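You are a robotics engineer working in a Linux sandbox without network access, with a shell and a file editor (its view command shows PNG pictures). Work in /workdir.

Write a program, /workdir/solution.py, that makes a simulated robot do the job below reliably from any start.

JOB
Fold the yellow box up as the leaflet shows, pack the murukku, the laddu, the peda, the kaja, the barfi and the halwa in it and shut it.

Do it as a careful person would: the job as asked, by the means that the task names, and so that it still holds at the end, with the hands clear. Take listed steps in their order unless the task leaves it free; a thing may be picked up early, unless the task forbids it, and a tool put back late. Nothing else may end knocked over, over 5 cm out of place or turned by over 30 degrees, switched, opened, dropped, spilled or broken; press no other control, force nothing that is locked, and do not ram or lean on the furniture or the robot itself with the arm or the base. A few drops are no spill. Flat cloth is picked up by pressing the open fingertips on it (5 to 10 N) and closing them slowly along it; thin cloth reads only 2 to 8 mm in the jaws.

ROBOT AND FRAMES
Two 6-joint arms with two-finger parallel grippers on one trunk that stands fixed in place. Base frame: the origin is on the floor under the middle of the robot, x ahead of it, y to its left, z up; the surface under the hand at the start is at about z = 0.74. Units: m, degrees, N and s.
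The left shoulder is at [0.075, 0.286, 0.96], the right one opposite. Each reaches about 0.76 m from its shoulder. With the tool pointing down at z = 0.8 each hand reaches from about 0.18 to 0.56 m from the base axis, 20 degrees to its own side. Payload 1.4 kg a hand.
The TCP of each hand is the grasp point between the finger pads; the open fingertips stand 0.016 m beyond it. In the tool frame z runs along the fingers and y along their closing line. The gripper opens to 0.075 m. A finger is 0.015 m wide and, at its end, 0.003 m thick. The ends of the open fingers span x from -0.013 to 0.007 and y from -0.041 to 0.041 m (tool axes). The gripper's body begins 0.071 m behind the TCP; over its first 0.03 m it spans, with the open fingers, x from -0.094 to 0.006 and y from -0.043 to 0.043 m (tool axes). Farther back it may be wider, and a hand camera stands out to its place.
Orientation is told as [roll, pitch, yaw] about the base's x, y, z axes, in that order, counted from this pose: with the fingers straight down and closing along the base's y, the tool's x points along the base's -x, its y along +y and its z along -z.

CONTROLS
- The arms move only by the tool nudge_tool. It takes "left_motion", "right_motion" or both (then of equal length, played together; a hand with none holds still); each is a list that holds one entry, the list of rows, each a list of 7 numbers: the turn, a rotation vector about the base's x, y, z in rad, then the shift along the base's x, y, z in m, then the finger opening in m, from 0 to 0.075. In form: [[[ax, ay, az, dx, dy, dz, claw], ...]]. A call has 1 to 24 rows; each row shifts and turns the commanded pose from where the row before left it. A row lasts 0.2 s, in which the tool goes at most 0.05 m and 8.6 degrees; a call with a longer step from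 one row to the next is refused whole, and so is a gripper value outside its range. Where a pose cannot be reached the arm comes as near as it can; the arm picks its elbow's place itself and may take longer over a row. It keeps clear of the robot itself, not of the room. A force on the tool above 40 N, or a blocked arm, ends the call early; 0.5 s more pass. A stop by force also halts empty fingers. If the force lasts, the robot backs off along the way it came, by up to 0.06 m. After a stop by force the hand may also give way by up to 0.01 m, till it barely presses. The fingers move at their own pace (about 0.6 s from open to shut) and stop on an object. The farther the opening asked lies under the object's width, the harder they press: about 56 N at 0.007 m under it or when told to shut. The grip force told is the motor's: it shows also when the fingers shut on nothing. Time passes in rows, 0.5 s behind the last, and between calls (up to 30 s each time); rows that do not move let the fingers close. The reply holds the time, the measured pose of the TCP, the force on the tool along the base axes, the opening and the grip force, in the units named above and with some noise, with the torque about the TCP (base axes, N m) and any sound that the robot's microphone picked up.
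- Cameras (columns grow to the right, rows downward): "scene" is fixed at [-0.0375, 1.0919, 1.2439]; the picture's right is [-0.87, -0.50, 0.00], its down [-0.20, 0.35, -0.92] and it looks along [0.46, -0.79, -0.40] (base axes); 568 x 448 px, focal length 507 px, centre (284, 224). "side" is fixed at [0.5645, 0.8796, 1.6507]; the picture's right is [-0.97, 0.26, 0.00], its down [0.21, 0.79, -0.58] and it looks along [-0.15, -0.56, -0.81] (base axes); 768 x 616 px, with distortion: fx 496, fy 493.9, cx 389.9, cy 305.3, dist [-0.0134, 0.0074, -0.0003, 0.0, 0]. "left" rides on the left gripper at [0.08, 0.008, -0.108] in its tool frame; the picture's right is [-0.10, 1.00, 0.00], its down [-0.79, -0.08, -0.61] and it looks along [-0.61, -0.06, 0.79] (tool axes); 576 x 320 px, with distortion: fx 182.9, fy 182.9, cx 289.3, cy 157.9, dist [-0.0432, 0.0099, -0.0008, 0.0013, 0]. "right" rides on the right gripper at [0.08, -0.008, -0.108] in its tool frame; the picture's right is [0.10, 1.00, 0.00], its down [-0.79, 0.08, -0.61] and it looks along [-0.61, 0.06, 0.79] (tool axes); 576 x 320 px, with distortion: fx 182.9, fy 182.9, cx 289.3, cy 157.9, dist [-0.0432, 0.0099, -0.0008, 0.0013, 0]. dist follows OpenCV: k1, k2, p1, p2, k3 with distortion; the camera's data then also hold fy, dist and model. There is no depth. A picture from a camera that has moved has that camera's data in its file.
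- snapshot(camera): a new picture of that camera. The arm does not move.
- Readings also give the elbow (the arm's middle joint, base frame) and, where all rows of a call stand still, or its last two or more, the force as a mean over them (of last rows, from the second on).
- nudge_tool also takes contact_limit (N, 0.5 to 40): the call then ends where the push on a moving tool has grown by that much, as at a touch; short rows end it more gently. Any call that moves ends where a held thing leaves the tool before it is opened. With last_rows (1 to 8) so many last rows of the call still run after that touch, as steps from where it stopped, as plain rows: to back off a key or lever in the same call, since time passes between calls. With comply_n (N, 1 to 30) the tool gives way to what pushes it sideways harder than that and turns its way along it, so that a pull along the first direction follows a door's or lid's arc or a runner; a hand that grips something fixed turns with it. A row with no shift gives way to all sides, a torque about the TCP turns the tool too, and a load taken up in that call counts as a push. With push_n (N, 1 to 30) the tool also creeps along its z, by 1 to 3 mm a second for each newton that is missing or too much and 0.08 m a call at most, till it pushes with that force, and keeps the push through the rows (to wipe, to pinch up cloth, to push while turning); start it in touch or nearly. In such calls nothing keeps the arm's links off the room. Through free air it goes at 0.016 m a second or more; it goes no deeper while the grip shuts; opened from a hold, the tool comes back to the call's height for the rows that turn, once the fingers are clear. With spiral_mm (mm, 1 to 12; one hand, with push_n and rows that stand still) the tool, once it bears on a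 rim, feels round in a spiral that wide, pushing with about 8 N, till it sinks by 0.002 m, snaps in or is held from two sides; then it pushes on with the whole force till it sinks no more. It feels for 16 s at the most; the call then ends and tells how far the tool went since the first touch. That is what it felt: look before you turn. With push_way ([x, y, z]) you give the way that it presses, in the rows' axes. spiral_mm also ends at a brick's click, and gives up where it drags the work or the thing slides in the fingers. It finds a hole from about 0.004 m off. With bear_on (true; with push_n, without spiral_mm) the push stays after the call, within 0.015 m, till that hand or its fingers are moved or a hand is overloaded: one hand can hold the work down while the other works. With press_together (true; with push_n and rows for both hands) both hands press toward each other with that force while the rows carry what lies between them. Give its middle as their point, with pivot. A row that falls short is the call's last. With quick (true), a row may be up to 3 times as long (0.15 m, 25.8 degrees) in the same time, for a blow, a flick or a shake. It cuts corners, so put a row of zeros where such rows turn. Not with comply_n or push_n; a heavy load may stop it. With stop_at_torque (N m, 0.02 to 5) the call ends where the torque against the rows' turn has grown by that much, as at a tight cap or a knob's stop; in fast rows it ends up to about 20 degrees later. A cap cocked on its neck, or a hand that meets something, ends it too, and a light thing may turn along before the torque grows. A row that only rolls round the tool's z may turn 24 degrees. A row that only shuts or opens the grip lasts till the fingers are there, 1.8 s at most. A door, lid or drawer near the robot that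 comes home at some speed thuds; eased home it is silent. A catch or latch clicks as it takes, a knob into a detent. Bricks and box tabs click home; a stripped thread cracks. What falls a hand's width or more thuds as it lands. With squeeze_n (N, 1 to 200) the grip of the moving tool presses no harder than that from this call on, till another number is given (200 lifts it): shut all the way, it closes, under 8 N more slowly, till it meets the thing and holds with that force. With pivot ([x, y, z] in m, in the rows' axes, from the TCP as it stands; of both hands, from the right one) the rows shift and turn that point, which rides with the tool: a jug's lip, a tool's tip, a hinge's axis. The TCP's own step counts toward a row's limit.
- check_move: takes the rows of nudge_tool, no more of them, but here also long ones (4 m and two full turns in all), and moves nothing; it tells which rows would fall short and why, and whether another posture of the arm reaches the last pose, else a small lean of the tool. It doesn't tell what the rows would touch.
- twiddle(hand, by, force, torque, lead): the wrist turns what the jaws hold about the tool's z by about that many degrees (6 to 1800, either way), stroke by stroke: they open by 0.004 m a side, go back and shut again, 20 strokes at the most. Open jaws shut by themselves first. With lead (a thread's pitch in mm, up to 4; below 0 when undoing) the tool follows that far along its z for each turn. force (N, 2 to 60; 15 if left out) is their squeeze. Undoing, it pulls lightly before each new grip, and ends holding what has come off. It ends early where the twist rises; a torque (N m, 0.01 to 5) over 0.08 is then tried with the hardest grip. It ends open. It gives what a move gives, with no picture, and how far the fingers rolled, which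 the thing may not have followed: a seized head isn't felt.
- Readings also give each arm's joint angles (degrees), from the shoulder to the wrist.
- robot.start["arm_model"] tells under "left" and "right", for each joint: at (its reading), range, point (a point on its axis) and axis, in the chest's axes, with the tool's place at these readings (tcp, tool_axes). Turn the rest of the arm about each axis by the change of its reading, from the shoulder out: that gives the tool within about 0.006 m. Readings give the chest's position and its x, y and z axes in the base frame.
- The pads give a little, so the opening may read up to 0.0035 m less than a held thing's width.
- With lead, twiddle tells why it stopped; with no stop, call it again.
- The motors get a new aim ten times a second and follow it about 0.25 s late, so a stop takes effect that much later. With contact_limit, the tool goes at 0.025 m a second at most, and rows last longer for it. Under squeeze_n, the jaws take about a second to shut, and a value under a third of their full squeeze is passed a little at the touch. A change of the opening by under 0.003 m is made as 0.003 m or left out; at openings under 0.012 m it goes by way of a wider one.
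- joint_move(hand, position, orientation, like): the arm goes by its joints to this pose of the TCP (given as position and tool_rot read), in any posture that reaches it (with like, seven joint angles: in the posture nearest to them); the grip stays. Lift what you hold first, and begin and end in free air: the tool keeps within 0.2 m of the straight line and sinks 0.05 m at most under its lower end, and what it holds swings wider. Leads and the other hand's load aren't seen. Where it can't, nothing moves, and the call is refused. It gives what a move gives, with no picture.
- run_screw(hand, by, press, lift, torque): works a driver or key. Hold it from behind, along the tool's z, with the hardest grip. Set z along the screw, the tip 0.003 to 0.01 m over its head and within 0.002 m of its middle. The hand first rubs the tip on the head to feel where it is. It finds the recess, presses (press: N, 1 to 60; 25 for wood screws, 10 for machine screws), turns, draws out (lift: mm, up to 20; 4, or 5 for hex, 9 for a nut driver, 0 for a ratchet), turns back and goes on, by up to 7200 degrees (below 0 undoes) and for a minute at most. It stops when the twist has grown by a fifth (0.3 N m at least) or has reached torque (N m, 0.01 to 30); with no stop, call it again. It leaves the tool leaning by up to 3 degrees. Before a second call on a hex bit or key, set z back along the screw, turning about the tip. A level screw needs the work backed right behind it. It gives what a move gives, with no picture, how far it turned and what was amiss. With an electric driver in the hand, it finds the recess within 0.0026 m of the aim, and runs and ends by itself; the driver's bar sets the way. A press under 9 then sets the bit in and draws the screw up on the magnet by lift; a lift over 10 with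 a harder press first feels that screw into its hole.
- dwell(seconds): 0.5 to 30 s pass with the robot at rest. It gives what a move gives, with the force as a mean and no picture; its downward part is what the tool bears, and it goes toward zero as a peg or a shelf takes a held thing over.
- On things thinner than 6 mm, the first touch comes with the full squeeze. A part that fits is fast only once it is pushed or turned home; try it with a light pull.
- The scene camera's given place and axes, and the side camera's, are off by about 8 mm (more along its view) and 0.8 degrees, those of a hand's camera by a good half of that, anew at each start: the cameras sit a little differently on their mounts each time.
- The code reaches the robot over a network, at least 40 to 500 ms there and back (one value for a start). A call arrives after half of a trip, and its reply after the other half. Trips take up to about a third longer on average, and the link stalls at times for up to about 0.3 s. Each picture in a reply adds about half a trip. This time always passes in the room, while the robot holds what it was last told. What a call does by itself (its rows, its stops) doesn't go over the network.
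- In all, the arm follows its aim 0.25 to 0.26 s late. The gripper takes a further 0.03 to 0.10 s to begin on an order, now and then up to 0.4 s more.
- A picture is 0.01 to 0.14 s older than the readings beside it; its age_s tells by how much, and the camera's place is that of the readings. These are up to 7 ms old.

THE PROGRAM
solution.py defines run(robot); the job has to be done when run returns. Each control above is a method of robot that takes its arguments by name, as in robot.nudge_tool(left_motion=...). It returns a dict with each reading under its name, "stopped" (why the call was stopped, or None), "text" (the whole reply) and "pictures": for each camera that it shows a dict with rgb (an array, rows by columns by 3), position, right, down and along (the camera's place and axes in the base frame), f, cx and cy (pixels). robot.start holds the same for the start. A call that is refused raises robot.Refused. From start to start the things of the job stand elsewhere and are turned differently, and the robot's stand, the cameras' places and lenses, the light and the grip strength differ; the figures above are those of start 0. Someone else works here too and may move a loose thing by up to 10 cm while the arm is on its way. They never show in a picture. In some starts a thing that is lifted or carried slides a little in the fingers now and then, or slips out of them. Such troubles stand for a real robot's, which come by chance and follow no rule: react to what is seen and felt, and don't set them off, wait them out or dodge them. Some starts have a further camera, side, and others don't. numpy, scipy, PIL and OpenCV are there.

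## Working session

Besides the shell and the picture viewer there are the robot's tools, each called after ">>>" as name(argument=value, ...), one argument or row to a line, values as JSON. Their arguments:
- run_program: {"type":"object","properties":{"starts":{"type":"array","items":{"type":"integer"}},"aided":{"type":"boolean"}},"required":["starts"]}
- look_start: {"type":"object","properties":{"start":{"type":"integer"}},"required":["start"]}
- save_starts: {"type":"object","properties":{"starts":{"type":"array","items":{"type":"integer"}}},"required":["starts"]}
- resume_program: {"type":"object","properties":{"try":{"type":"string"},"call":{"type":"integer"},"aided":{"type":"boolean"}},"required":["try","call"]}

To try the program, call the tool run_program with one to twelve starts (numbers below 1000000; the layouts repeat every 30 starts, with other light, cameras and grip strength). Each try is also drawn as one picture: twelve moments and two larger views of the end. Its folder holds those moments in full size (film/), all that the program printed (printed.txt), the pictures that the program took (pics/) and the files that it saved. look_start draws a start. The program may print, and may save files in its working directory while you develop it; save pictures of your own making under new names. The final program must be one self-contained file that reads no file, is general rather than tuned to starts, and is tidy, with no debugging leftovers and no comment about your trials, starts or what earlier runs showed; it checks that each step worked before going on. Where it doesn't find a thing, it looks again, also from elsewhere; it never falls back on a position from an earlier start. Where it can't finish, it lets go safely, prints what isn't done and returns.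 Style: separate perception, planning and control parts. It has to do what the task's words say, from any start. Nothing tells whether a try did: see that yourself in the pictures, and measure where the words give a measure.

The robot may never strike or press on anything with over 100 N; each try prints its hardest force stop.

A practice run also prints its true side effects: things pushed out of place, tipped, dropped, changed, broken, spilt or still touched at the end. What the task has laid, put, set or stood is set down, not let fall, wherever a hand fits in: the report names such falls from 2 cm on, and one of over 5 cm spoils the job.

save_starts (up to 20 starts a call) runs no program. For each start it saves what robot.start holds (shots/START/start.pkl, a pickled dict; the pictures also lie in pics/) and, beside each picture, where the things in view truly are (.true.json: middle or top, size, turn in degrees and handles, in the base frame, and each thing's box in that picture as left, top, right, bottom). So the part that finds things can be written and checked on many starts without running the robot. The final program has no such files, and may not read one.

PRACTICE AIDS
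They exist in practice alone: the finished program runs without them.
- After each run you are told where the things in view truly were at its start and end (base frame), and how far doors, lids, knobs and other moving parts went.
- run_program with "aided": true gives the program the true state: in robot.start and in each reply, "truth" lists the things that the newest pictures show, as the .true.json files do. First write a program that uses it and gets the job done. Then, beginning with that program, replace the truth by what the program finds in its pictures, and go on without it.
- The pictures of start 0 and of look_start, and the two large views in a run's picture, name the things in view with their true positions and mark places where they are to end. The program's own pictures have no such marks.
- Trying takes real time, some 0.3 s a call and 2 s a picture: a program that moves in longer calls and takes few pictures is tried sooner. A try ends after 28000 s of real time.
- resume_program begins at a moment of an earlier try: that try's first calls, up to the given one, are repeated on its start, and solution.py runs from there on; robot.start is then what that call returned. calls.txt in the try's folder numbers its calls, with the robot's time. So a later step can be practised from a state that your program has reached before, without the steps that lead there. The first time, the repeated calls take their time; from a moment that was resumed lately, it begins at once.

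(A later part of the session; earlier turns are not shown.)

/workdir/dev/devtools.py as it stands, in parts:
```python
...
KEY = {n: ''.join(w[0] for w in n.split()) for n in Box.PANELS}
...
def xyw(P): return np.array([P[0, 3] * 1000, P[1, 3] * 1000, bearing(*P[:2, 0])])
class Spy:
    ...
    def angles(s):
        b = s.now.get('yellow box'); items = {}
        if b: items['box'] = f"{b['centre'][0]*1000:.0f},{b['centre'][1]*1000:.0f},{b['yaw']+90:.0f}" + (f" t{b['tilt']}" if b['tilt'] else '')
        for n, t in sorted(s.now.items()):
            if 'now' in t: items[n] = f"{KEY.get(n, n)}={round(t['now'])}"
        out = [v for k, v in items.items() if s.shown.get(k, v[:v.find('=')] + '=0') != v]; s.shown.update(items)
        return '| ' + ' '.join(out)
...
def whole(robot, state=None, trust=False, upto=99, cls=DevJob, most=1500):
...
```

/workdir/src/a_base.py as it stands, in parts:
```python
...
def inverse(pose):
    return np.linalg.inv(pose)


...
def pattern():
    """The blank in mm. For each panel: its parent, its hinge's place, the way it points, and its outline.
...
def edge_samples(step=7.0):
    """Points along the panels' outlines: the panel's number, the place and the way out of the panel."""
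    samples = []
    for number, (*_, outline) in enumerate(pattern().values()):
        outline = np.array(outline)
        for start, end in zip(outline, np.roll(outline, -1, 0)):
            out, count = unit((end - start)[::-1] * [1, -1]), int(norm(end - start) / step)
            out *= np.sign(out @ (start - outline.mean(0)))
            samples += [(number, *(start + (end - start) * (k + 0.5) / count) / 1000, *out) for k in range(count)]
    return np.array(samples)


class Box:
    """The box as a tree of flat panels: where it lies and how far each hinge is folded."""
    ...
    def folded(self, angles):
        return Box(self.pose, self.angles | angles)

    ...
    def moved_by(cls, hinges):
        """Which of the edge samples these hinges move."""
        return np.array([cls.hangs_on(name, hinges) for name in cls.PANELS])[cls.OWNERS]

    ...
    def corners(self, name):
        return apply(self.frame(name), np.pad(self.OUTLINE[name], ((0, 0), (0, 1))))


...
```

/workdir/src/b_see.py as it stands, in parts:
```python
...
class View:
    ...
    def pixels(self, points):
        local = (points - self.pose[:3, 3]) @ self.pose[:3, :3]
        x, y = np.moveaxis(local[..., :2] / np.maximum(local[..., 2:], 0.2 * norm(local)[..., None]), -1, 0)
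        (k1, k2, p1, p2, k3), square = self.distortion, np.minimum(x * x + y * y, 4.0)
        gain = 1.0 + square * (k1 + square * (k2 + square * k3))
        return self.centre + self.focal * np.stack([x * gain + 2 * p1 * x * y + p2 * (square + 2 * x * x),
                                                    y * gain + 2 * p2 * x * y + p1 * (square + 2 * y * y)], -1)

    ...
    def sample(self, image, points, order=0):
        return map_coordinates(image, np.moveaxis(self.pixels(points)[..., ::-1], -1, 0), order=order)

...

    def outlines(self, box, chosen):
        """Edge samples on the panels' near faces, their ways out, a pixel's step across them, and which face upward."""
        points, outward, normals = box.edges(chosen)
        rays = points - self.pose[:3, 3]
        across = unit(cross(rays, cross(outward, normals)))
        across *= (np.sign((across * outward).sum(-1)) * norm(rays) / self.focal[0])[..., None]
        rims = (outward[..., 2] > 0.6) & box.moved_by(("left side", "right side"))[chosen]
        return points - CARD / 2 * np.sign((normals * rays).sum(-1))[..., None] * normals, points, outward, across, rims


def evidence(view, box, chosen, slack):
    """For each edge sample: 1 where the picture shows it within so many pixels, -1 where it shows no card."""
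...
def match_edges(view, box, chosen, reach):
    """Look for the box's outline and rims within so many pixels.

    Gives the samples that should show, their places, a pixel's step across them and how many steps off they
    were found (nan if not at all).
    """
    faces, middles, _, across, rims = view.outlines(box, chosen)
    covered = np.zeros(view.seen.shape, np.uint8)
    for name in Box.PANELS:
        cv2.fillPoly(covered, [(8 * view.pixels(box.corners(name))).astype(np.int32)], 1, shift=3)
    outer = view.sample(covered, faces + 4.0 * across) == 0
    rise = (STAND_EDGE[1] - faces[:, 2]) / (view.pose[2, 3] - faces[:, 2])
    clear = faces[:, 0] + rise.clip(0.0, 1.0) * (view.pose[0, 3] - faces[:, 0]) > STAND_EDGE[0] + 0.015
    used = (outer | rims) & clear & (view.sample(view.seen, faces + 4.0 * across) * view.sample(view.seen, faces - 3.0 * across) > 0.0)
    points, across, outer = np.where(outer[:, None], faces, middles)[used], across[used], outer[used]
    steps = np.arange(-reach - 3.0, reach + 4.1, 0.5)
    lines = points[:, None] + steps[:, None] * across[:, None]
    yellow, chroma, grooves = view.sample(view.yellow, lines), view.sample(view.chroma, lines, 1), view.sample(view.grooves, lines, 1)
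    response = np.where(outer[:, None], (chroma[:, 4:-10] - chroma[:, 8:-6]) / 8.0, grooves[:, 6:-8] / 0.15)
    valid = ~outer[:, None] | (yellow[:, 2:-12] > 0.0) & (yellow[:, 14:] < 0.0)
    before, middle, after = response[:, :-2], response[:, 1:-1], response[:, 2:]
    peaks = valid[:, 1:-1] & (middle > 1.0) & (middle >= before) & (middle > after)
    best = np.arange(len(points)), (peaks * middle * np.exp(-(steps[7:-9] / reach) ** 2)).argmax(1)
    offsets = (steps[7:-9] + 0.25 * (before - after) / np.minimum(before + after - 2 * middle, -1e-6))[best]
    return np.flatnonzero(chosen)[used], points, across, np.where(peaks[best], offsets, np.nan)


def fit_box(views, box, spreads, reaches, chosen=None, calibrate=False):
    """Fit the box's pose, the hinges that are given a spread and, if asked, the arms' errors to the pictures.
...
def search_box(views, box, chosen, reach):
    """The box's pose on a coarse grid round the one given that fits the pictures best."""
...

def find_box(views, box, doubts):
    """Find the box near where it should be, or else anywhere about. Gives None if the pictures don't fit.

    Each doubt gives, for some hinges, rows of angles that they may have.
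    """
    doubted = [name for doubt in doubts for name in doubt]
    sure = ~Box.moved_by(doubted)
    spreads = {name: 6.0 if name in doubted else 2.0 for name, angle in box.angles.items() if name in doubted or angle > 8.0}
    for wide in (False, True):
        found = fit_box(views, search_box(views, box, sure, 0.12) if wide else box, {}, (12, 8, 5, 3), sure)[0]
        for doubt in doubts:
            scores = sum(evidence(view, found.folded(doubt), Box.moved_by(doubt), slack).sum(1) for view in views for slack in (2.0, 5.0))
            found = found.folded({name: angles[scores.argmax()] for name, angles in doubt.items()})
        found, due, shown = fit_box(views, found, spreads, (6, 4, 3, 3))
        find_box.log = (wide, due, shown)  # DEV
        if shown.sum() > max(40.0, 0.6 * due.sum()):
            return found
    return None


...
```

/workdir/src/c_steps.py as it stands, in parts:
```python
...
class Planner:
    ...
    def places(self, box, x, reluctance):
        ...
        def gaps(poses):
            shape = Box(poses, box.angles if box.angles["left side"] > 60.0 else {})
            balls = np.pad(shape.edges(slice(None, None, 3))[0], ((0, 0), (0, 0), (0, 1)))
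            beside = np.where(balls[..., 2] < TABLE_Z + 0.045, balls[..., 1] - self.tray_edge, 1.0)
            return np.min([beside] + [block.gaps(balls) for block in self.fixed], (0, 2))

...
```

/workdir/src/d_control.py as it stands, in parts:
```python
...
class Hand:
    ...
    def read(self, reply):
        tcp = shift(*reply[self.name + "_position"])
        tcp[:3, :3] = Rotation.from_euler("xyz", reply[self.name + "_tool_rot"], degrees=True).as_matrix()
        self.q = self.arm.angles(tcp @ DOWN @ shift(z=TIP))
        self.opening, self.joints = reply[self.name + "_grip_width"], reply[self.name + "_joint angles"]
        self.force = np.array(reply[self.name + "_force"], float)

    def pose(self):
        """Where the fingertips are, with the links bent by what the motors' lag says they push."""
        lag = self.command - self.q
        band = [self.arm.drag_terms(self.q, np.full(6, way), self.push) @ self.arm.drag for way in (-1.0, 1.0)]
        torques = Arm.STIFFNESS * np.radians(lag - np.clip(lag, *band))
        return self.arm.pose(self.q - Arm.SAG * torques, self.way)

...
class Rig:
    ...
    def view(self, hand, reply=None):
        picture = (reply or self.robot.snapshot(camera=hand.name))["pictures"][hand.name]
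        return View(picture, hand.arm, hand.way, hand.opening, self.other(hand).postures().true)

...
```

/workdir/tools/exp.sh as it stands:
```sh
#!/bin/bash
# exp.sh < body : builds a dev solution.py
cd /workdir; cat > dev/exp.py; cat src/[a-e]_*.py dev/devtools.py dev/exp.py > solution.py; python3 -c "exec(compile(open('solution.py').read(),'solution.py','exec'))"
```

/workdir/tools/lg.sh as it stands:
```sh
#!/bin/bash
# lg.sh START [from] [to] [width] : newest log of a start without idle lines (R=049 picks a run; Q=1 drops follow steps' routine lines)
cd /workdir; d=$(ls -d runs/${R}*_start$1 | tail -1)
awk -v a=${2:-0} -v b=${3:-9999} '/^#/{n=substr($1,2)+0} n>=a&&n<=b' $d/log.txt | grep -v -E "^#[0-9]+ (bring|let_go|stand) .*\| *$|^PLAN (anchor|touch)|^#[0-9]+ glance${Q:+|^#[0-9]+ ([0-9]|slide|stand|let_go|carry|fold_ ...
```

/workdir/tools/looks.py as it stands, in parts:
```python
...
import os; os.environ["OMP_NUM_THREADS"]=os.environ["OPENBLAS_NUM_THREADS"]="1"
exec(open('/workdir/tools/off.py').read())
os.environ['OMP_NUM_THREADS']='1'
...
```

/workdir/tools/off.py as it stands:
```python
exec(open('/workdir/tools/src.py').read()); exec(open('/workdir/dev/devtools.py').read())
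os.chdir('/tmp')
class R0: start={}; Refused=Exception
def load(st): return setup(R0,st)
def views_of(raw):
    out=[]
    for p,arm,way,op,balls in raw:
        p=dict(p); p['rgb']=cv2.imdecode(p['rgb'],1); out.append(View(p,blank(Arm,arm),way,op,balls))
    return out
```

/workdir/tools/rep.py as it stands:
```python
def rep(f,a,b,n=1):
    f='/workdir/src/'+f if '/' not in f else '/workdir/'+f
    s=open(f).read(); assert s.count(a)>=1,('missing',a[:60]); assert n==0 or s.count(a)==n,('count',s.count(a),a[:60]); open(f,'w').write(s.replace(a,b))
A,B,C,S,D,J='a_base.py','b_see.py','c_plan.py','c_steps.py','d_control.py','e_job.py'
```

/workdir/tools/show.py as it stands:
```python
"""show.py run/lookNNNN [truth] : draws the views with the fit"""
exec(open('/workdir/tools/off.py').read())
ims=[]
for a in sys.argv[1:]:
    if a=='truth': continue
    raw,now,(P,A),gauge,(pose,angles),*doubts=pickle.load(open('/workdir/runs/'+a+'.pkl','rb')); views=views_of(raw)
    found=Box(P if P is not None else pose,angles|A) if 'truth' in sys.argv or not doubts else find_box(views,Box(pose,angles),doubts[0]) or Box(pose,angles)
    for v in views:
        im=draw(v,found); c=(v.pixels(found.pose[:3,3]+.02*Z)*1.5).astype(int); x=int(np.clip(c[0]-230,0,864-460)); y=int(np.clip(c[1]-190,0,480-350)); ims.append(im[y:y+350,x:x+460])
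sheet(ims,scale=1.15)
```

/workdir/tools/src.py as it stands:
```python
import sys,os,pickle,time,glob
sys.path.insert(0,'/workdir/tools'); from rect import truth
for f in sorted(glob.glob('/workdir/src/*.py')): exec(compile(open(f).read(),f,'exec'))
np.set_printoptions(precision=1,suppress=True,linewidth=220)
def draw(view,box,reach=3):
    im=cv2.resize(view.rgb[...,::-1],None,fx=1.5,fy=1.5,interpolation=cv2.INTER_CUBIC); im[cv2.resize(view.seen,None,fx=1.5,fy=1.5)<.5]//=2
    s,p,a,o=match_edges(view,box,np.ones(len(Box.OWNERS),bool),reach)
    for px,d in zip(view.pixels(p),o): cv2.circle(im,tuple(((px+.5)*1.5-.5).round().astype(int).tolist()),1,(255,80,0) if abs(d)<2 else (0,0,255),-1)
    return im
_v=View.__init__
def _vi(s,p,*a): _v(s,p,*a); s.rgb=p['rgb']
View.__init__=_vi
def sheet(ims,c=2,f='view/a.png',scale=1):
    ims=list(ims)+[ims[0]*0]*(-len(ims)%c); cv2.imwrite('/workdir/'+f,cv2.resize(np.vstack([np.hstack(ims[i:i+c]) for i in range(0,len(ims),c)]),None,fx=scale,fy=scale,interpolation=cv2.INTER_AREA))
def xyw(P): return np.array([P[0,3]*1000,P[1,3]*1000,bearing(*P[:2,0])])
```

View /workdir/view/a.png

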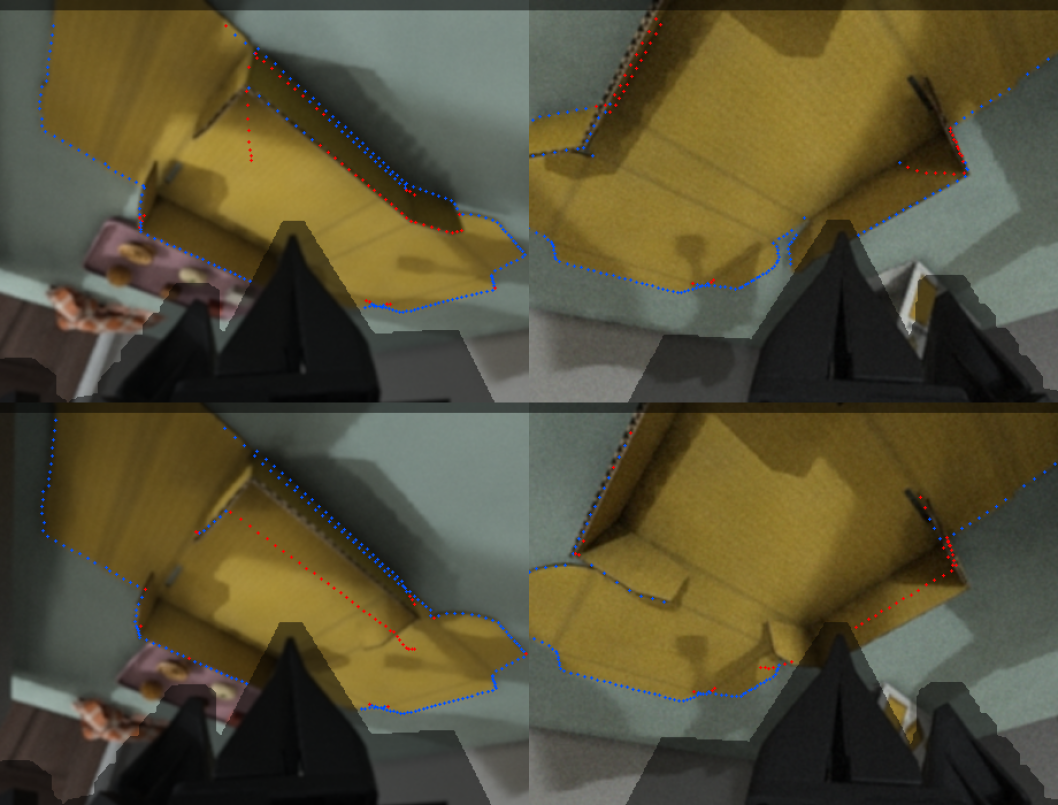

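```bash
cd /workdir && cat > /tmp/t2.py <<'E'
exec(open('/workdir/tools/off.py').read())
np.set_printoptions(precision=0)
ims=[]
for f in ('0193','0263'):
    raw,now,(P,A),gauge,(pose,angles),doubts=pickle.load(open(f'/workdir/runs/051_start9/look{f}.pkl','rb')); views=views_of(raw)
    box=Box(pose,angles); sure=~Box.moved_by([n for d in doubts for n in d]); found=fit_box(views,box,{},(12,8,5,3),sure)[0]
    print({KEY[n]:(round(angles[n]),round(a)) for n,a in A.items() if a>3})
    d=doubts[0]; print(list(d.values())[0])
    for v in views:
        for slack in (2.,5.):
            ch=Box.moved_by(d); E=evidence(v,found.folded(d),ch,slack); own=Box.OWNERS[ch]
            print(slack, E[:,own==Box.PANELS.index('left side')].sum(1), E[:,own!=Box.PANELS.index('left side')].sum(1))
        c=v.pixels(found.pose[:3,3]+.02*Z).astype(int); x=int(np.clip(c[0]-150,0,276)); y=int(np.clip(c[1]-130,0,100))
        ims.append(np.dstack([(v.yellow>0)*90,np.clip(v.grooves*600,0,255),np.clip(v.grooves*600,0,255)]).astype(np.uint8)[y:y+220,x:x+300])
sheet(ims,scale=1.5)
E
python3 /tmp/t2.py
```

```text
{'ls': (86, 84), 'lfe': (80, 84), 'rs': (84, 84), 'rfe': (74, 74)}
[ 66.  69.  72.  75.  78.  81.  84.  87.  90.  93.  96.  99. 102. 105. 108. 111.]
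2.0 [-38. -29. -28. -25. -24. -18. -14. -14. -15. -13.  -5.   7.  11.  17.  17.  17.] [-4. -2. -1. -0. -1.  1.  8. 12. 12. 16. 13. 17. 17. 16. 15. 14.]
5.0 [-47. -25. -25. -17.  -4.  17.  27.  32.  29.  25.  25.  25.  26.  26.  25.  26.] [-4.  1.  6.  9. 15. 20. 19. 22. 23. 22. 20. 19. 20. 18. 16. 16.]
2.0 [-24. -22. -21. -16. -12.   8.  15.  16.  14.  10.   0.   1.   4.   0.   3.   3.] [-17. -14. -14. -10.  -7.  -8.  -9. -11. -10. -14. -15. -19. -21. -25. -23. -25.]
5.0 [10. 17. 21. 21. 21. 23. 24. 23. 23. 24. 23. 22. 11. 11. 10.  9.] [-19. -16. -16. -11. -13.  -9.  -9.  -5.  -5. -10. -13. -14. -18. -13. -14. -13.]
{'ls': (75, 76), 'lfe': (83, 84), 'lbe': (94, 88), 'rs': (73, 76), 'rfe': (73, 74), 'rbe': (93, 94)}
[ 66.  69.  72.  75.  78.  81.  84.  87.  90.  93.  96.  99. 102. 105. 108. 111.]
2.0 [-44. -26. -19.  -3.  -8. -17.  -8.   1.   6.   9.  16.  23.  23.  23.  24.  24.] [24. 22. 20. 19. 17. 16. 15. 13. 12. 12. 11. 11. 10. 10.  8.  8.]
5.0 [-41. -18.   8.  37.  41.  21.  24.  27.  25.  27.  27.  26.  26.  27.  27.  27.] [25. 25. 25. 22. 21. 19. 17. 15. 14. 15. 15. 12. 13. 14. 13. 13.]
2.0 [-19.   2.  10.  10.  10.  10.   9.   5.  -5.  -3.  -5.  -3.   2.  -0.   2.   1.] [-15. -15. -12. -12. -10. -13. -10.  -9.  -9.  -7.  -5.  -3.  -2.  -1.   1.   1.]
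5.0 [22. 22. 22. 22. 22. 22. 21. 21. 21. 20.  8.  7.  7.  7.  7.  8.] [-18. -16. -13. -12. -10.  -8.  -4.  -2.   0.  -0.   2.   1.   3.   5.   6.   5.]
```

View /workdir/view/a.png

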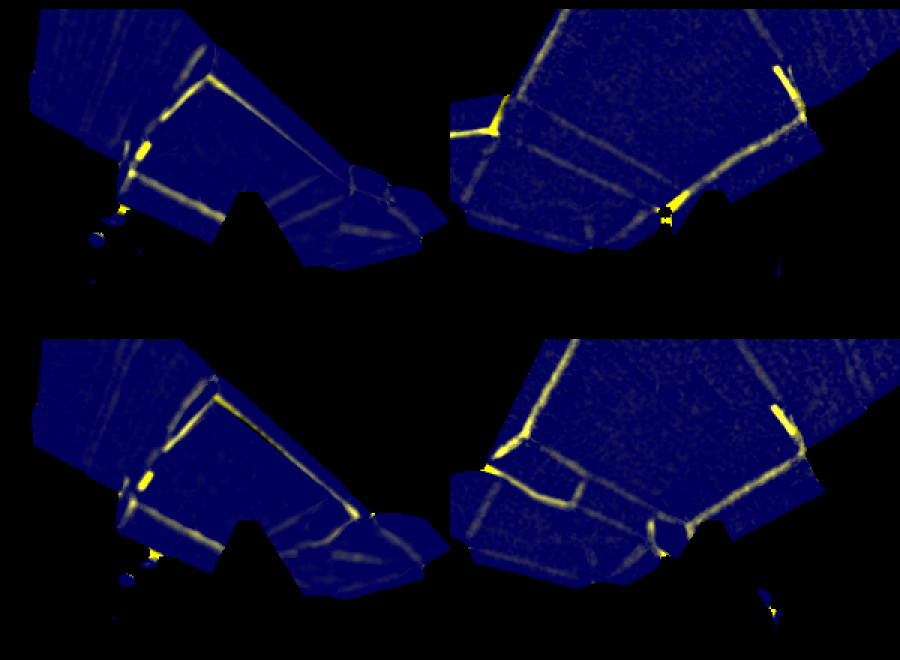

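```bash
cd /workdir && python3 - <<'E'
exec(open('/workdir/tools/rep.py').read())
rep(B,'''            scores = sum(evidence(view, found.folded(doubt), Box.moved_by(doubt), slack).sum(1) for view in views for slack in (2.0, 5.0))
''','''            telling = Box.moved_by(doubt) & (Box.SAMPLES[:, 1] > 0.01)
            scores = sum(evidence(view, found.folded(doubt), telling, slack).sum(1) for view in views for slack in (2.0, 5.0))
''')
E
python3 tools/looks.py 051 049
python3 - <<'E'
exec(open('/workdir/tools/rep.py').read())
rep(A,'''    for number, (*_, outline) in enumerate(pattern().values()):
''','''    for number, (*_, outline) in list(enumerate(pattern().values()))[1:]:
''')
rep(A,'''"""Points along the panels' outlines:''','''"""Points along the flaps' outlines:''')
E
python3 tools/looks.py 051 049
```

```text
051_start9/look0322 551/674 e 3,0,0 fw=45(-4) wt=25(-2) iw=1(-0) lfe=79(-5)
051_start9/look0333 389/476 e -1,1,1 ls=87(-2) rs=90(-0) rfe=81(-6)
051_start9/look0341 369/438 e -1,1,1 rfe=81(-6)
049_start0/look0135 263/408 e 0,-1,0 ls=86(+86) lfe=3(+3) lbe=17(+17)
049_start0/look0159 266/410 e 0,-1,0 ls=86(+84) lfe=5(+5) lbe=17(+17)
049_start0/look0183 262/409 e 1,-1,0 ls=88(+87) lfe=7(+7) lbe=17(+16)
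049_start0/look0231 257/407 e 1,-1,0 ls=88(+88) lfe=-2(-2) lbe=17(+17)
112 looks 7 bad; fw +0.0/0.5 wt -1.9/1.9 iw +0.2/0.3 ls -0.7/0.9 lfe +0.8/0.9 lbe -0.3/0.6 rs +0.1/0.3 rfe +0.2/0.3 rbe -0.6/0.6
051_start9/look0322 506/626 e 3,0,0 fw=45(-4) wt=25(-2) iw=1(+0) lfe=80(-5)
051_start9/look0333 374/437 e -1,1,1 ls=87(-2) rs=90(-0) rfe=81(-6)
051_start9/look0341 361/407 e -1,1,1 rfe=81(-6)
049_start9/look0168 263/387 e 1,0,0 ls=80(+80) lfe=-3(-3) lbe=13(+12)
049_start9/look0192 260/385 e 1,1,1 ls=82(+82) lfe=-3(-3) lbe=8(+8)
049_start9/look0216 237/384 e 1,2,0 ls=82(+82) lfe=0(-0) lbe=-1(-1)
049_start9/look0240 261/384 e 1,0,0 ls=81(+81) lfe=-0(-1) lbe=4(+3)
112 looks 7 bad; fw -0.2/0.6 wt -1.8/1.8 iw +0.5/0.5 ls -0.9/1.3 lfe +0.4/0.8 lbe -0.3/0.5 rs +0.1/0.3 rfe +0.2/0.4 rbe -0.6/0.6
```

```bash
cd /workdir && python3 - <<'E'
exec(open('/workdir/tools/rep.py').read())
rep(B,'''            telling = Box.moved_by(doubt) & (Box.SAMPLES[:, 1] > 0.01)
            scores = sum(evidence(view, found.folded(doubt), telling, slack).sum(1) for view in views for slack in (2.0, 5.0))
            found = found.folded({name: angles[scores.argmax()] for name, angles in doubt.items()})
''','''            found = search_angles(views, found, doubt)
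''')
rep(B,'''def find_box(views, box, doubts):''','''def search_angles(views, box, doubt):
    """The box with that row of a doubt's angles which fits the pictures best, in its edges and in its area."""
    telling = Box.moved_by(doubt) & (Box.SAMPLES[:, 1] > 0.01)
    boxes = [box.folded(dict(zip(doubt, row))) for row in zip(*doubt.values())]
    edges = sum(evidence(view, box.folded(doubt), telling, slack).sum(1) for view in views for slack in (2.0, 5.0))
    areas = np.array([sum(np.vdot(view.yellow, view.cover(shape)) for view in views) for shape in boxes])
    return boxes[(edges + areas / 60.0).argmax()]


def find_box(views, box, doubts):''')
rep(B,'''    covered = np.zeros(view.seen.shape, np.uint8)
    for name in Box.PANELS:
        cv2.fillPoly(covered, [(8 * view.pixels(box.corners(name))).astype(np.int32)], 1, shift=3)
    outer = view.sample(covered, faces + 4.0 * across) == 0
''','''    outer = view.sample(view.cover(box), faces + 4.0 * across) == 0
''')
rep(B,'''    def outlines(self, box, chosen):''','''    def cover(self, box):
        """The pixels that the box would cover."""
        mask = np.zeros_like(self.seen)
        for name in Box.PANELS:
            cv2.fillPoly(mask, [(8 * self.pixels(box.corners(name))).astype(np.int32)], 1.0, shift=3)
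        return mask

    def outlines(self, box, chosen):''')
E
time python3 tools/looks.py 051 049 05[234]
```

```text
051_start9/look0322 506/626 e 3,0,0 fw=45(-4) wt=25(-2) iw=1(+0) lfe=80(-5)
051_start9/look0333 374/437 e -1,1,1 ls=87(-2) rs=90(-0) rfe=81(-6)
051_start9/look0341 361/407 e -1,1,1 rfe=81(-6)
049_start9/look0216 237/384 e 1,2,0 ls=82(+82) lfe=0(-0) lbe=-1(-1)
049_start9/look0240 261/384 e 1,0,0 ls=81(+81) lfe=-0(-1) lbe=4(+3)
123 looks 5 bad; fw -0.2/0.6 wt -1.8/1.8 iw +0.5/0.5 ls -0.9/1.0 lfe +0.4/0.7 lbe -0.3/0.4 rs +0.0/0.3 rfe +0.5/0.6 rbe -0.5/0.5
real	0m21.509s
user	0m39.175s
sys	0m0.406s
```

```bash
cd /workdir && grep -c search_angles src/b_see.py && python3 tools/show.py 049_start9/look0216 && python3 - <<'E'
import pickle
d=pickle.load(open('/workdir/runs/049_start9/look0216.pkl','rb')); print([{k:(v.min(),v.max()) for k,v in x.items()} for x in d[5]], {k:round(v) for k,v in d[4][1].items() if abs(v)>2})
E
```

```text
2
[{'left side': (np.float64(0.0), np.float64(108.0))}, {'left front ear': (np.float64(-44.0), np.float64(16.0))}, {'left back ear': (np.float64(-44.0), np.float64(16.0))}] {'left side': 87, 'right side': 85, 'right front ear': -12, 'right back ear': -12}
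```

View /workdir/view/a.png

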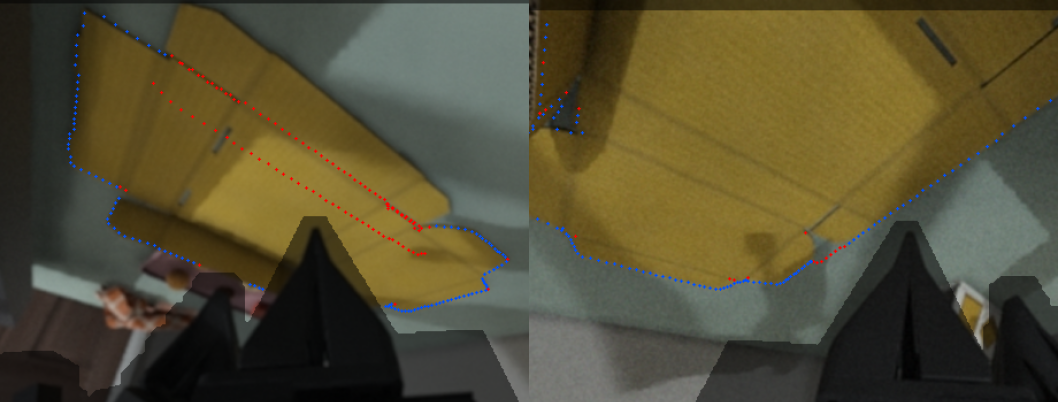

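```bash
cd /workdir && cat > /tmp/t2.py <<'E'
exec(open('/workdir/tools/off.py').read())
np.set_printoptions(precision=0)
raw,now,(P,A),gauge,(pose,angles),doubts=pickle.load(open(f'/workdir/runs/049_start9/look0216.pkl','rb')); views=views_of(raw)
box=Box(pose,angles); sure=~Box.moved_by([n for d in doubts for n in d]); box=fit_box(views,box,{},(12,8,5,3),sure)[0]; print(xyw(inverse(P)@pose),xyw(inverse(P)@box.pose))
doubt={'left side':np.arange(0,110,9.)}
telling = Box.moved_by(doubt) & (Box.SAMPLES[:, 1] > 0.01)
boxes = [box.folded(dict(zip(doubt, row))) for row in zip(*doubt.values())]
for view in views:
    for slack in (2.,5.): print(evidence(view, box.folded(doubt), telling, slack).sum(1))
    print('area',np.array([np.vdot(view.yellow, view.cover(s)) for s in boxes])/60)
E
python3 /tmp/t2.py
```

```text
[-5. 56. -2.] [ 2. 30. -6.]
[-51. -50. -50. -46. -17.  -6.   6.   9.  16.   7.   5.   6.   6.]
[-53. -54. -55. -37. -13.   5.  15.  12.  19.  14.  11.  11.  10.]
area [272. 279. 289. 303. 320. 331. 330. 317. 317. 317. 317. 317. 317.]
[-57. -57. -54. -54. -53. -53. -52. -54. -53. -50. -49. -47. -19.]
[-63. -61. -62. -62. -61. -61. -61. -61. -58. -57. -58. -48. -11.]
area [527. 519. 513. 508. 504. 501. 501. 502. 505. 511. 519. 531. 545.]
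```

```bash
cd /workdir && python3 - <<'E'
exec(open('/workdir/tools/rep.py').read())
rep(B,'''    for wide in (False, True):
        found = fit_box(views, search_box(views, box, sure, 0.12) if wide else box, {}, (12, 8, 5, 3), sure)[0]
        for doubt in doubts:
            found = search_angles(views, found, doubt)
        found, due, shown = fit_box(views, found, spreads, (6, 4, 3, 3))
        find_box.log = (wide, due, shown)  # DEV
        if shown.sum() > max(40.0, 0.6 * due.sum()):
            return found
    return None
''','''    best, top = None, 0.55
    for wide in (False, True):
        found = fit_box(views, search_box(views, box, sure, 0.12) if wide else box, {}, (12, 8, 5, 3), sure)[0]
        for doubt in doubts:
            found = search_angles(views, found, doubt)
        found, due, shown = fit_box(views, found, spreads, (6, 4, 3, 3))
        if best is None: find_box.log = (wide, due, shown)  # DEV
        if shown.sum() > top * max(due.sum(), 70.0):
            find_box.log = (wide, due, shown)  # DEV
            best, top = found, shown.sum() / due.sum() + 0.02
        if top > 0.82:
            break
    return best
''')
E
python3 tools/looks.py 051 049 05[234]
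tools/exp.sh <<'E'
def run(robot): whole(robot, state='051_start9/state294.pkl', most=900)
E
```

```text
051_start9/look0322 506/626 e 3,0,0 fw=45(-4) wt=25(-2) iw=1(+0) lfe=80(-5)
051_start9/look0333 374/437 e -1,1,1 ls=87(-2) rs=90(-0) rfe=81(-6)
051_start9/look0341 361/407 e -1,1,1 rfe=81(-6)
123 looks 3 bad; fw -0.2/0.6 wt -1.8/1.8 iw +0.5/0.5 ls -0.9/0.9 lfe +0.7/0.7 lbe -0.3/0.4 rs +0.0/0.3 rfe +0.5/0.6 rbe -0.5/0.5
```

>>> resume_program(
  try="051_start9",
  call=294,
  aided=true,
)

```text
start 9: the program ran to its end; ended at 1525 s after 465 calls; force stops 0; side effects: snack box inner is still touched; picture: runs/056_start9/film.png
truly, at the start (base frame, m): yellow box middle [0.363, 0.128, 0.741], turned -82.0 degrees; murukku middle [0.351, -0.092, 0.753], turned -106.0 degrees; yellow box inside top [0.364, 0.128, 0.743], turned -82.0 degrees; laddu middle [0.349, -0.181, 0.761], turned -99.0 degrees; peda middle [0.437, -0.093, 0.753], turned -92.0 degrees; kaja middle [0.435, -0.183, 0.753], turned -85.0 degrees; barfi middle [0.523, -0.095, 0.753], turned -78.0 degrees; halwa middle [0.521, -0.185, 0.754], turned -71.0 degrees; yellow box right front ear middle [0.267, -0.008, 0.741], turned to -0.0 degrees (shut 90.0, open 0.0); yellow box front wall middle [0.251, 0.113, 0.741], turned to -0.0 degrees (shut 90.0, open 0.0); yellow box wall top middle [0.223, 0.109, 0.741], turned to -0.0 degrees (shut 90.0, open 0.0); yellow box inner wall middle [0.195, 0.105, 0.741], turned to -0.0 degrees (shut 90.0, open 0.0); yellow box right side middle [0.379, 0.006, 0.741], turned to 0.0 degrees (shut 90.0, open 0.0); pink tray middle [0.436, -0.138, 0.747], turned -91.0 degrees; dishcloth middle [0.356, -0.447, 0.759], its own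 corners [[0.314, -0.424, 0.741], [0.311, -0.503, 0.747], [0.453, -0.494, 0.742], [0.5, -0.372, 0.741]], 27% lying open; yellow box left front ear middle [0.235, 0.234, 0.741], turned to -0.0 degrees (shut 90.0, open 0.0)
truly, at the end (base frame, m): yellow box middle [0.288, 0.199, 0.741], turned -124.0 degrees; murukku middle [0.351, -0.092, 0.753], turned -106.0 degrees; yellow box inside top [0.289, 0.198, 0.743], turned -124.0 degrees; laddu middle [0.349, -0.181, 0.761], turned -99.0 degrees; peda middle [0.437, -0.093, 0.753], turned -92.0 degrees; kaja middle [0.435, -0.183, 0.753], turned -85.0 degrees; barfi middle [0.523, -0.095, 0.753], turned -78.0 degrees; halwa middle [0.521, -0.185, 0.754], turned -71.0 degrees; yellow box left front ear middle [0.255, 0.304, 0.768], turned to 84.0 degrees (shut 90.0, open 0.0); yellow box left side middle [0.343, 0.28, 0.767], turned to 88.1 degrees (shut 90.0, open 0.0); dishcloth middle [0.356, -0.447, 0.759], its own corners [[0.314, -0.424, 0.741], [0.311, -0.503, 0.747], [0.453, -0.494, 0.742], [0.5, -0.372, 0.741]], 27% lying open; yellow box inner wall middle [0.187, 0.268, 0.778], turned to 77.6 degrees (shut 90.0, open 0.0); yellow box wall top middle [0.174, 0.277, 0.757], turned to 42.1 degrees (shut 90.0, open 0.0); yellow box front wall middle [0.196, 0.262, 0.748], turned to 14.4 degrees (shut 90.0, open 0.0); yellow box left back ear middle [0.397, 0.209, 0.768], turned to 87.2 degrees (shut 90.0, open 0.0); yellow box right front ear middle [0.174, 0.193, 0.768], turned to 74.3 degrees (shut 90.0, open 0.0)
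truly, parts that move: yellow box right front ear turns from 90 (shut) to 0 (open) degrees: -0 at the start, -56.7 to 143.3 on the way, 74.3 at the end; yellow box front wall turns from 90 (shut) to 0 (open) degrees: -0 at the start, -0 to 92 on the way, 14.4 at the end; yellow box wall top turns from 90 (shut) to 0 (open) degrees: -0 at the start, -0 to 69.1 on the way, 42.1 at the end; yellow box inner wall turns from 90 (shut) to 0 (open) degrees: -0 at the start, -0 to 119.2 on the way, 77.6 at the end; yellow box right side turns from 90 (shut) to 0 (open) degrees: 0 at the start, 0 to 155.2 on the way, 87.8 at the end; yellow box left front ear turns from 90 (shut) to 0 (open) degrees: -0 at the start, -37.5 to 159.8 on the way, 84 at the end; yellow box left side turns from 90 (shut) to 0 (open) degrees: 0 at the start, 0 to 149.5 on the way, 88.1 at the end; yellow box left back ear turns from 90 (shut) to 0 (open) degrees: 0 at the start, -37.4 to 162.4 on the way, 87.2 at the end
Trying again: the move was stopped: stopped in row 7 (left hand): the arm was blocked; the commanded pose is now the measured one
Trying again: the box is not where it was
Trying again: the hands have no room to move the box
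Trying again: the box is not where it was
Trying again: the hands have no room to move the box
Trying again: the hands have no room to move the box
Trying again: the hands have no room to move the box
Trying again: the hands have no room to move the box
Trying again: the hands have no room to move the box
Trying again: the hands have no room to move the box
Trying again: the hands have no room to move the box
Trying again: the hands have no room to move the box
Trying again: the hands have no room to move the box
Trying again: the hands have no room to move the box
Trying again: the hands have no room to move the box
Trying again: the hands have no room to move the box
Trying again: the hands have no room to move the box
Trying again: the hands have no room to move the box
Trying again: the hands have no room to move the box
Trying again: the hands have no room to move the box
Trying again: the hands have no room to move the box
Trying again: the hands have no room to move the box
GAVE UP pack the sweets not in the box: murukku, laddu, peda, kaja, barfi, halwa
```

```bash
cd /workdir; R=056 tools/lg.sh 9 294 400 165
```

```text
#294 DONE raise the right side t=589 real=0 cpu=1
#294 DONE raise the left side t=589 real=0 cpu=1
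#294 DONE fold the right front ear t=589 real=0 cpu=1
#294 DONE fold the left front ear t=589 real=0 cpu=1
#294 DONE fold the right back ear t=589 real=0 cpu=1
#294 DONE fold the left back ear t=589 real=0 cpu=1
PLAN roll the front wall l24:0.91 r469:0.89 gap 24
#295 bring l -213,54,60 e 0,3,-2 F 0,0,0 | 441,130,0 fw=15 iw=1 lfe=80 ls=89 rbe=94 rfe=73 rs=88 wt=1 
#300 hold_down r 5,-45,6 e 1,0,-1 F 0,0,15
#301 roll_front l -197,54,16 e 1,1,-1 F -9,1,2 r 5,-45,6 e 1,0,-1 F 3,-2,15 | 442,130,0 
#302 10/221 t2.0 l -192,54,30 e 3,2,0 F -4,0,0 | fw=24 rfe=74 rs=86 
#303 21/221 t1.8 l -184,54,45 e 3,2,0 F -5,1,0 | fw=31 iw=2 rfe=75 rs=84 wt=3 
#304 32/221 t1.6 l -173,54,58 e 1,2,-2 F -3,1,-1 | fw=37 iw=4 lfe=81 rfe=76 rs=82 wt=4 
#305 41/221 t1.6 l -162,54,70 e 1,2,-1 F -4,0,1 | fw=44 iw=5 lfe=82 rfe=78 rs=81 wt=6 
#306 49/221 t1.6 l -149,54,79 e 2,2,-1 F -3,1,0 | fw=51 iw=6 lfe=83 rfe=79 rs=80 wt=7 
#307 57/221 t1.6 l -136,54,86 e 0,2,-1 F -4,1,0 | fw=58 iw=7 lfe=84 rfe=82 wt=8 
#308 65/221 t1.6 l -122,54,91 e -1,2,-1 F -4,0,2 | fw=65 lfe=85 rfe=84 
#309 72/221 t1.8 l -109,54,94 e -1,2,-1 F -4,2,2 | fw=72 lfe=87 rfe=85 
#310 81/221 t1.8 l -94,54,96 e 1,1,-1 F -3,1,0 | fw=81 lfe=88 rfe=88 
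#311 96/221 t1.6 l -77,54,94 e 0,1,-1 F -4,1,1 | fw=90 iw=6 lfe=90 rfe=91 wt=7 
#312 124/221 t1.6 l -70,54,83 e -5,2,4 F -4,1,6 g25 | fw=92 iw=13 lfe=103 ls=84 rfe=97 wt=25 
#313 142/221 t2.2 l -72,54,71 e 1,1,1 F 1,1,6 g43 | iw=14 lfe=107 ls=83 rfe=101 rs=81 wt=49 
#314 162/221 t2.3 l -74,54,57 e 1,0,5 F 0,1,7 g58 | iw=20 lfe=105 rfe=104 rs=83 wt=60 
#315 176/221 t2.9 l -71,54,47 e -1,1,8 F -5,-1,12 g55 | iw=39 lfe=103 ls=84 rfe=103 rs=84 wt=54 
#316 188/221 t3.8 l -70,54,39 e -1,1,10 F -3,-1,15 g49 | fw=91 iw=59 lfe=101 rfe=100 wt=45 
#317 196/221 t4.5 l -70,54,34 e 2,0,-6 F 1,0,5 g46 | iw=72 lfe=94 ls=86 rfe=94 rs=86 wt=58 
#318 221/221 t3.9 l -75,54,22 e 4,-2,-5 F 1,0,5 g33 | fw=88 iw=86 lfe=89 ls=87 rfe=89 rs=87 wt=63 
#319 pinch_home l -81,54,11 e 0,-1,-3 F 2,-1,0 g9 | fw=90 iw=114 lfe=90 ls=88 rfe=90 rs=88 wt=65 
#320 pinch_home l -81,54,11 e -8,0,-2 F 5,-2,2 g11 | 436,134,1 t1 iw=119 wt=58 
#321 pinch_home l -83,54,11 e -6,0,-2 F -3,2,-1 g8 | 435,134,1 iw=113 wt=67 
#322 pinch_home l -83,54,11 e -5,3,0 F -10,3,1 g9 | 436,135,1 t1 iw=111 wt=69 
#323 pinch_home l -81,54,11 e -11,4,-2 F 5,0,4 g12 | 433,137,1 t6 iw=119 wt=58 
#324 pinch_home l -83,54,11 e -8,4,-2 F -2,3,1 g8 | 433,137,1 iw=112 wt=68 
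#326 STOP pinch_home the move was stopped: stopped in row 7 (left hand): the arm was blocked; the commanded pose is now the measured one | 437,137,0 t5
#326 FAIL the move was stopped: stopped in row 7 (left hand): the arm was blocked; the commanded pose is now the measured one
#327 retreat l -77,59,83 e 2,-3,-4 F 0,0,-2 g30 r 4,-67,65 e -3,-1,-5 F 3,2,0 | 434,134,-1 t12 fw=88 iw=98 lfe=89 rbe=93 rfe=89 wt=54 
#330 bring l -110,56,132 e -28,-26,-8 F 1,-9,-4 g9 | 392,160,32 t17 fw=90 iw=118 lfe=90 rfe=90 wt=62 
#331 bring r -108,-56,131 e 46,18,16 F 9,5,0 | 380,179,36 t21 iw=117 lbe=87 wt=63 
#333 LOOK wide 52/361 NONE
#333 DONE roll the front wall over t=662 real=121 cpu=5
PLAN lift the lid r19:0.62 l142:0.51 gap 1
#334 bring r -406,-395,210 e -3,-3,2 F 0,-1,1 | 409,196,41 t16 iw=118 wt=62 
#335 bring l -83,-36,89 e -3,-4,1 F 1,2,0 g40 | 409,189,44 fw=52 iw=70 lfe=86 rfe=86 wt=39 
#336 ALARM 112,71,31 true -28,13,-8
#336 FAIL the box is not where it was
#337 retreat l -86,-39,149 e 0,-2,2 F 1,0,-1 g60 r -410,-398,212 e -1,-1,2 F 0,0,-1
#341 LOOK 234/403 395,164,44 e -33,-1,0 fw=91(+40) WRONG
PLAN lift the lid r43:0.36 l142:0.52 gap 2
#346 lift_lid l -187,3,29 e 18,-21,26 F 3,-2,8 | 352,114,19 fw=54 iw=82 lfe=89 ls=90 rfe=88 rs=90 
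#347 bring r -7,-263,52 e 3,-2,7 F -3,1,2 | lfe=88 rw=1 
#348 lift_lid r 41,-235,29 e 0,-2,6 F -5,2,1
#349 lift_lid l -179,-3,28 e 11,-17,28 F 0,2,16 | lfe=90 rfe=90 
#350 20/110 t2.5 r 23,-223,70 e 2,5,20 F 2,-1,-1 | fw=55 lfe=92 
#351 46/110 t0.7 r -15,-198,109 e 0,0,3 F 2,-2,0
#352 67/110 t0.4 r -54,-172,124 e 0,-2,1 F 2,-2,-1 | iw=83 lfe=93 
#353 91/110 t0.4 r -91,-148,120 e 0,-1,-2 F 2,-1,-1 | fw=56 rs=91 
#354 110/110 t0.4 r -111,-134,107 e -1,-1,-2 F 1,0,-1
#355 lift_lid r -18,-256,82 e 1,0,-2 F 3,-1,-1 | lfe=94 ls=91 
#356 lift_lid l -180,-2,89 e 6,-3,2 F 0,0,-1 g40 | 329,113,18 fw=52 iw=70 lfe=86 rbe=92 rfe=87 rs=90 
#357 bring l -12,5,174 e 4,1,3 F 1,-1,0 | ls=88 
#360 LOOK 303/348 338,111,18 e -1,-1,0 bw=-0(-0) l=-0
PLAN lift the lid r22:0.53 l184:0.57 gap 12
#361 bring r -193,-454,210 e 1,1,1 F 0,-1,1 | lw=1 
#364 lift_lid l -77,-30,29 e 0,0,5 F 1,-1,1 g2 | 417,131,1 fw=0 iw=53 lfe=84 ls=87 rfe=74 rs=76 wt=20 
#365 bring r 187,-206,48 e -1,3,-3 F -3,0,1 | 419,132,1 iw=52 wt=21 
#366 lift_lid r 212,-154,33 e 2,0,6 F -4,-1,2
#367 lift_lid l -67,-33,28 e 7,-6,9 F -1,2,6 g2 | 425,130,1 iw=69 wt=22 
#368 20/110 t2.5 r 192,-148,75 e 1,3,13 F 3,-1,-2
#369 44/110 t1.3 r 152,-135,111 e -3,2,4 F 3,0,-1
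#370 66/110 t0.7 r 106,-120,128 e -1,0,0 F 2,-1,-1
#371 91/110 t0.4 r 62,-106,125 e -1,1,-3 F 2,0,-1
#372 110/110 t0.2 r 38,-99,111 e 1,-1,-1 F 2,0,-2 | wt=23 
#373 lift_lid r 174,-202,78 e 1,0,-3 F 3,-1,-2
#374 lift_lid l -66,-22,88 e 1,-2,0 F -1,0,-2 g40 | 421,130,1 fw=13 iw=63 wt=30 
#375 bring l 90,52,174 e 4,3,0 F 1,0,-1 | lbe=86 
#378 LOOK 310/429 410,128,1 e -20,0,0 fw=49(+37) bw=1 l=2 rs=82(+6) rfe=86(+12) WRONG
PLAN lift the lid r19:0.63 l27:0.14 gap 142
#383 lift_lid l -156,63,29 e 14,-9,15 F 2,0,2 g2 | 372,124,0 t19 fw=19 lfe=91 ls=91 
#384 bring r 146,-154,53 e 1,1,-1 F -4,0,1 | fw=20 
#385 lift_lid r 155,-100,27 e 5,1,6 F -5,-2,1 | 372,124,0 t20 lfe=90 l=-1 
#386 lift_lid l -146,63,28 e 18,-9,21 F -2,3,13 g2 | 379,126,1 t4 ls=92 l=7 rw=5 
#387 20/110 t2.5 r 134,-100,69 e -1,-5,-12 F 4,-1,-4 | 380,127,2 t5 lfe=89 l=6 rw=6 
#388 36/110 t3.7 r 108,-99,96 e -4,-5,-9 F 4,-1,-3 | 380,127,2 t6 
#389 55/110 t4.0 r 69,-99,116 e -8,3,-3 F 3,-1,-1 | rw=4 
#390 78/110 t3.1 r 16,-98,123 e -1,-3,-6 F 4,0,0 | 367,115,-6 t4 lfe=96 ls=91 l=9 rw=2 
#391 110/110 t2.9 r -28,-98,106 e 3,-4,-7 F 4,0,-1 | 338,100,-20 t1 bw=91 lfe=110 ls=90 l=14 rbe=94 
#392 lift_lid r 133,-154,83 e 1,2,-2 F 3,1,-1 | 343,103,-17 lfe=108 l=2 rw=1 tf=1 wt=31 
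#393 lift_lid l -147,93,80 e 1,-1,1 F 0,-1,-2 g40 | 348,101,-17 fw=13 iw=56 lfe=84 ls=82 wt=30 
#395 bring l -22,64,174 e 1,1,1 F -1,0,-2 | 347,101,-18 bw=41 lbe=88 rbe=93 
#396 bring r -22,-49,174 e 9,-6,-3 F 1,0,-2 | 273,205,-18 bw=68 lbe=87 l=6 tf=-2 
#398 LOOK wide 157/208 281,205,-18 e -2,0,1 bw=67(-1) l=7(+1)
#398 DONE raise the back wall t=833 real=347 cpu=16
PLAN crease the wings l37:0.70 r28:0.87 gap 19
#398 FAIL the hands have no room to move the box
#399 retreat l 106,45,230 e 0,-1,1 F 0,0,-1 r 167,-108,226 e -1,2,0 F -2,-1,-1 | 273,206,-18 bw=32 l=1 tf=0 
#400 bring l -44,41,158 e 0,1,2 F 2,0,1 | fw=20 iw=80 rfe=79 wt=44 
```

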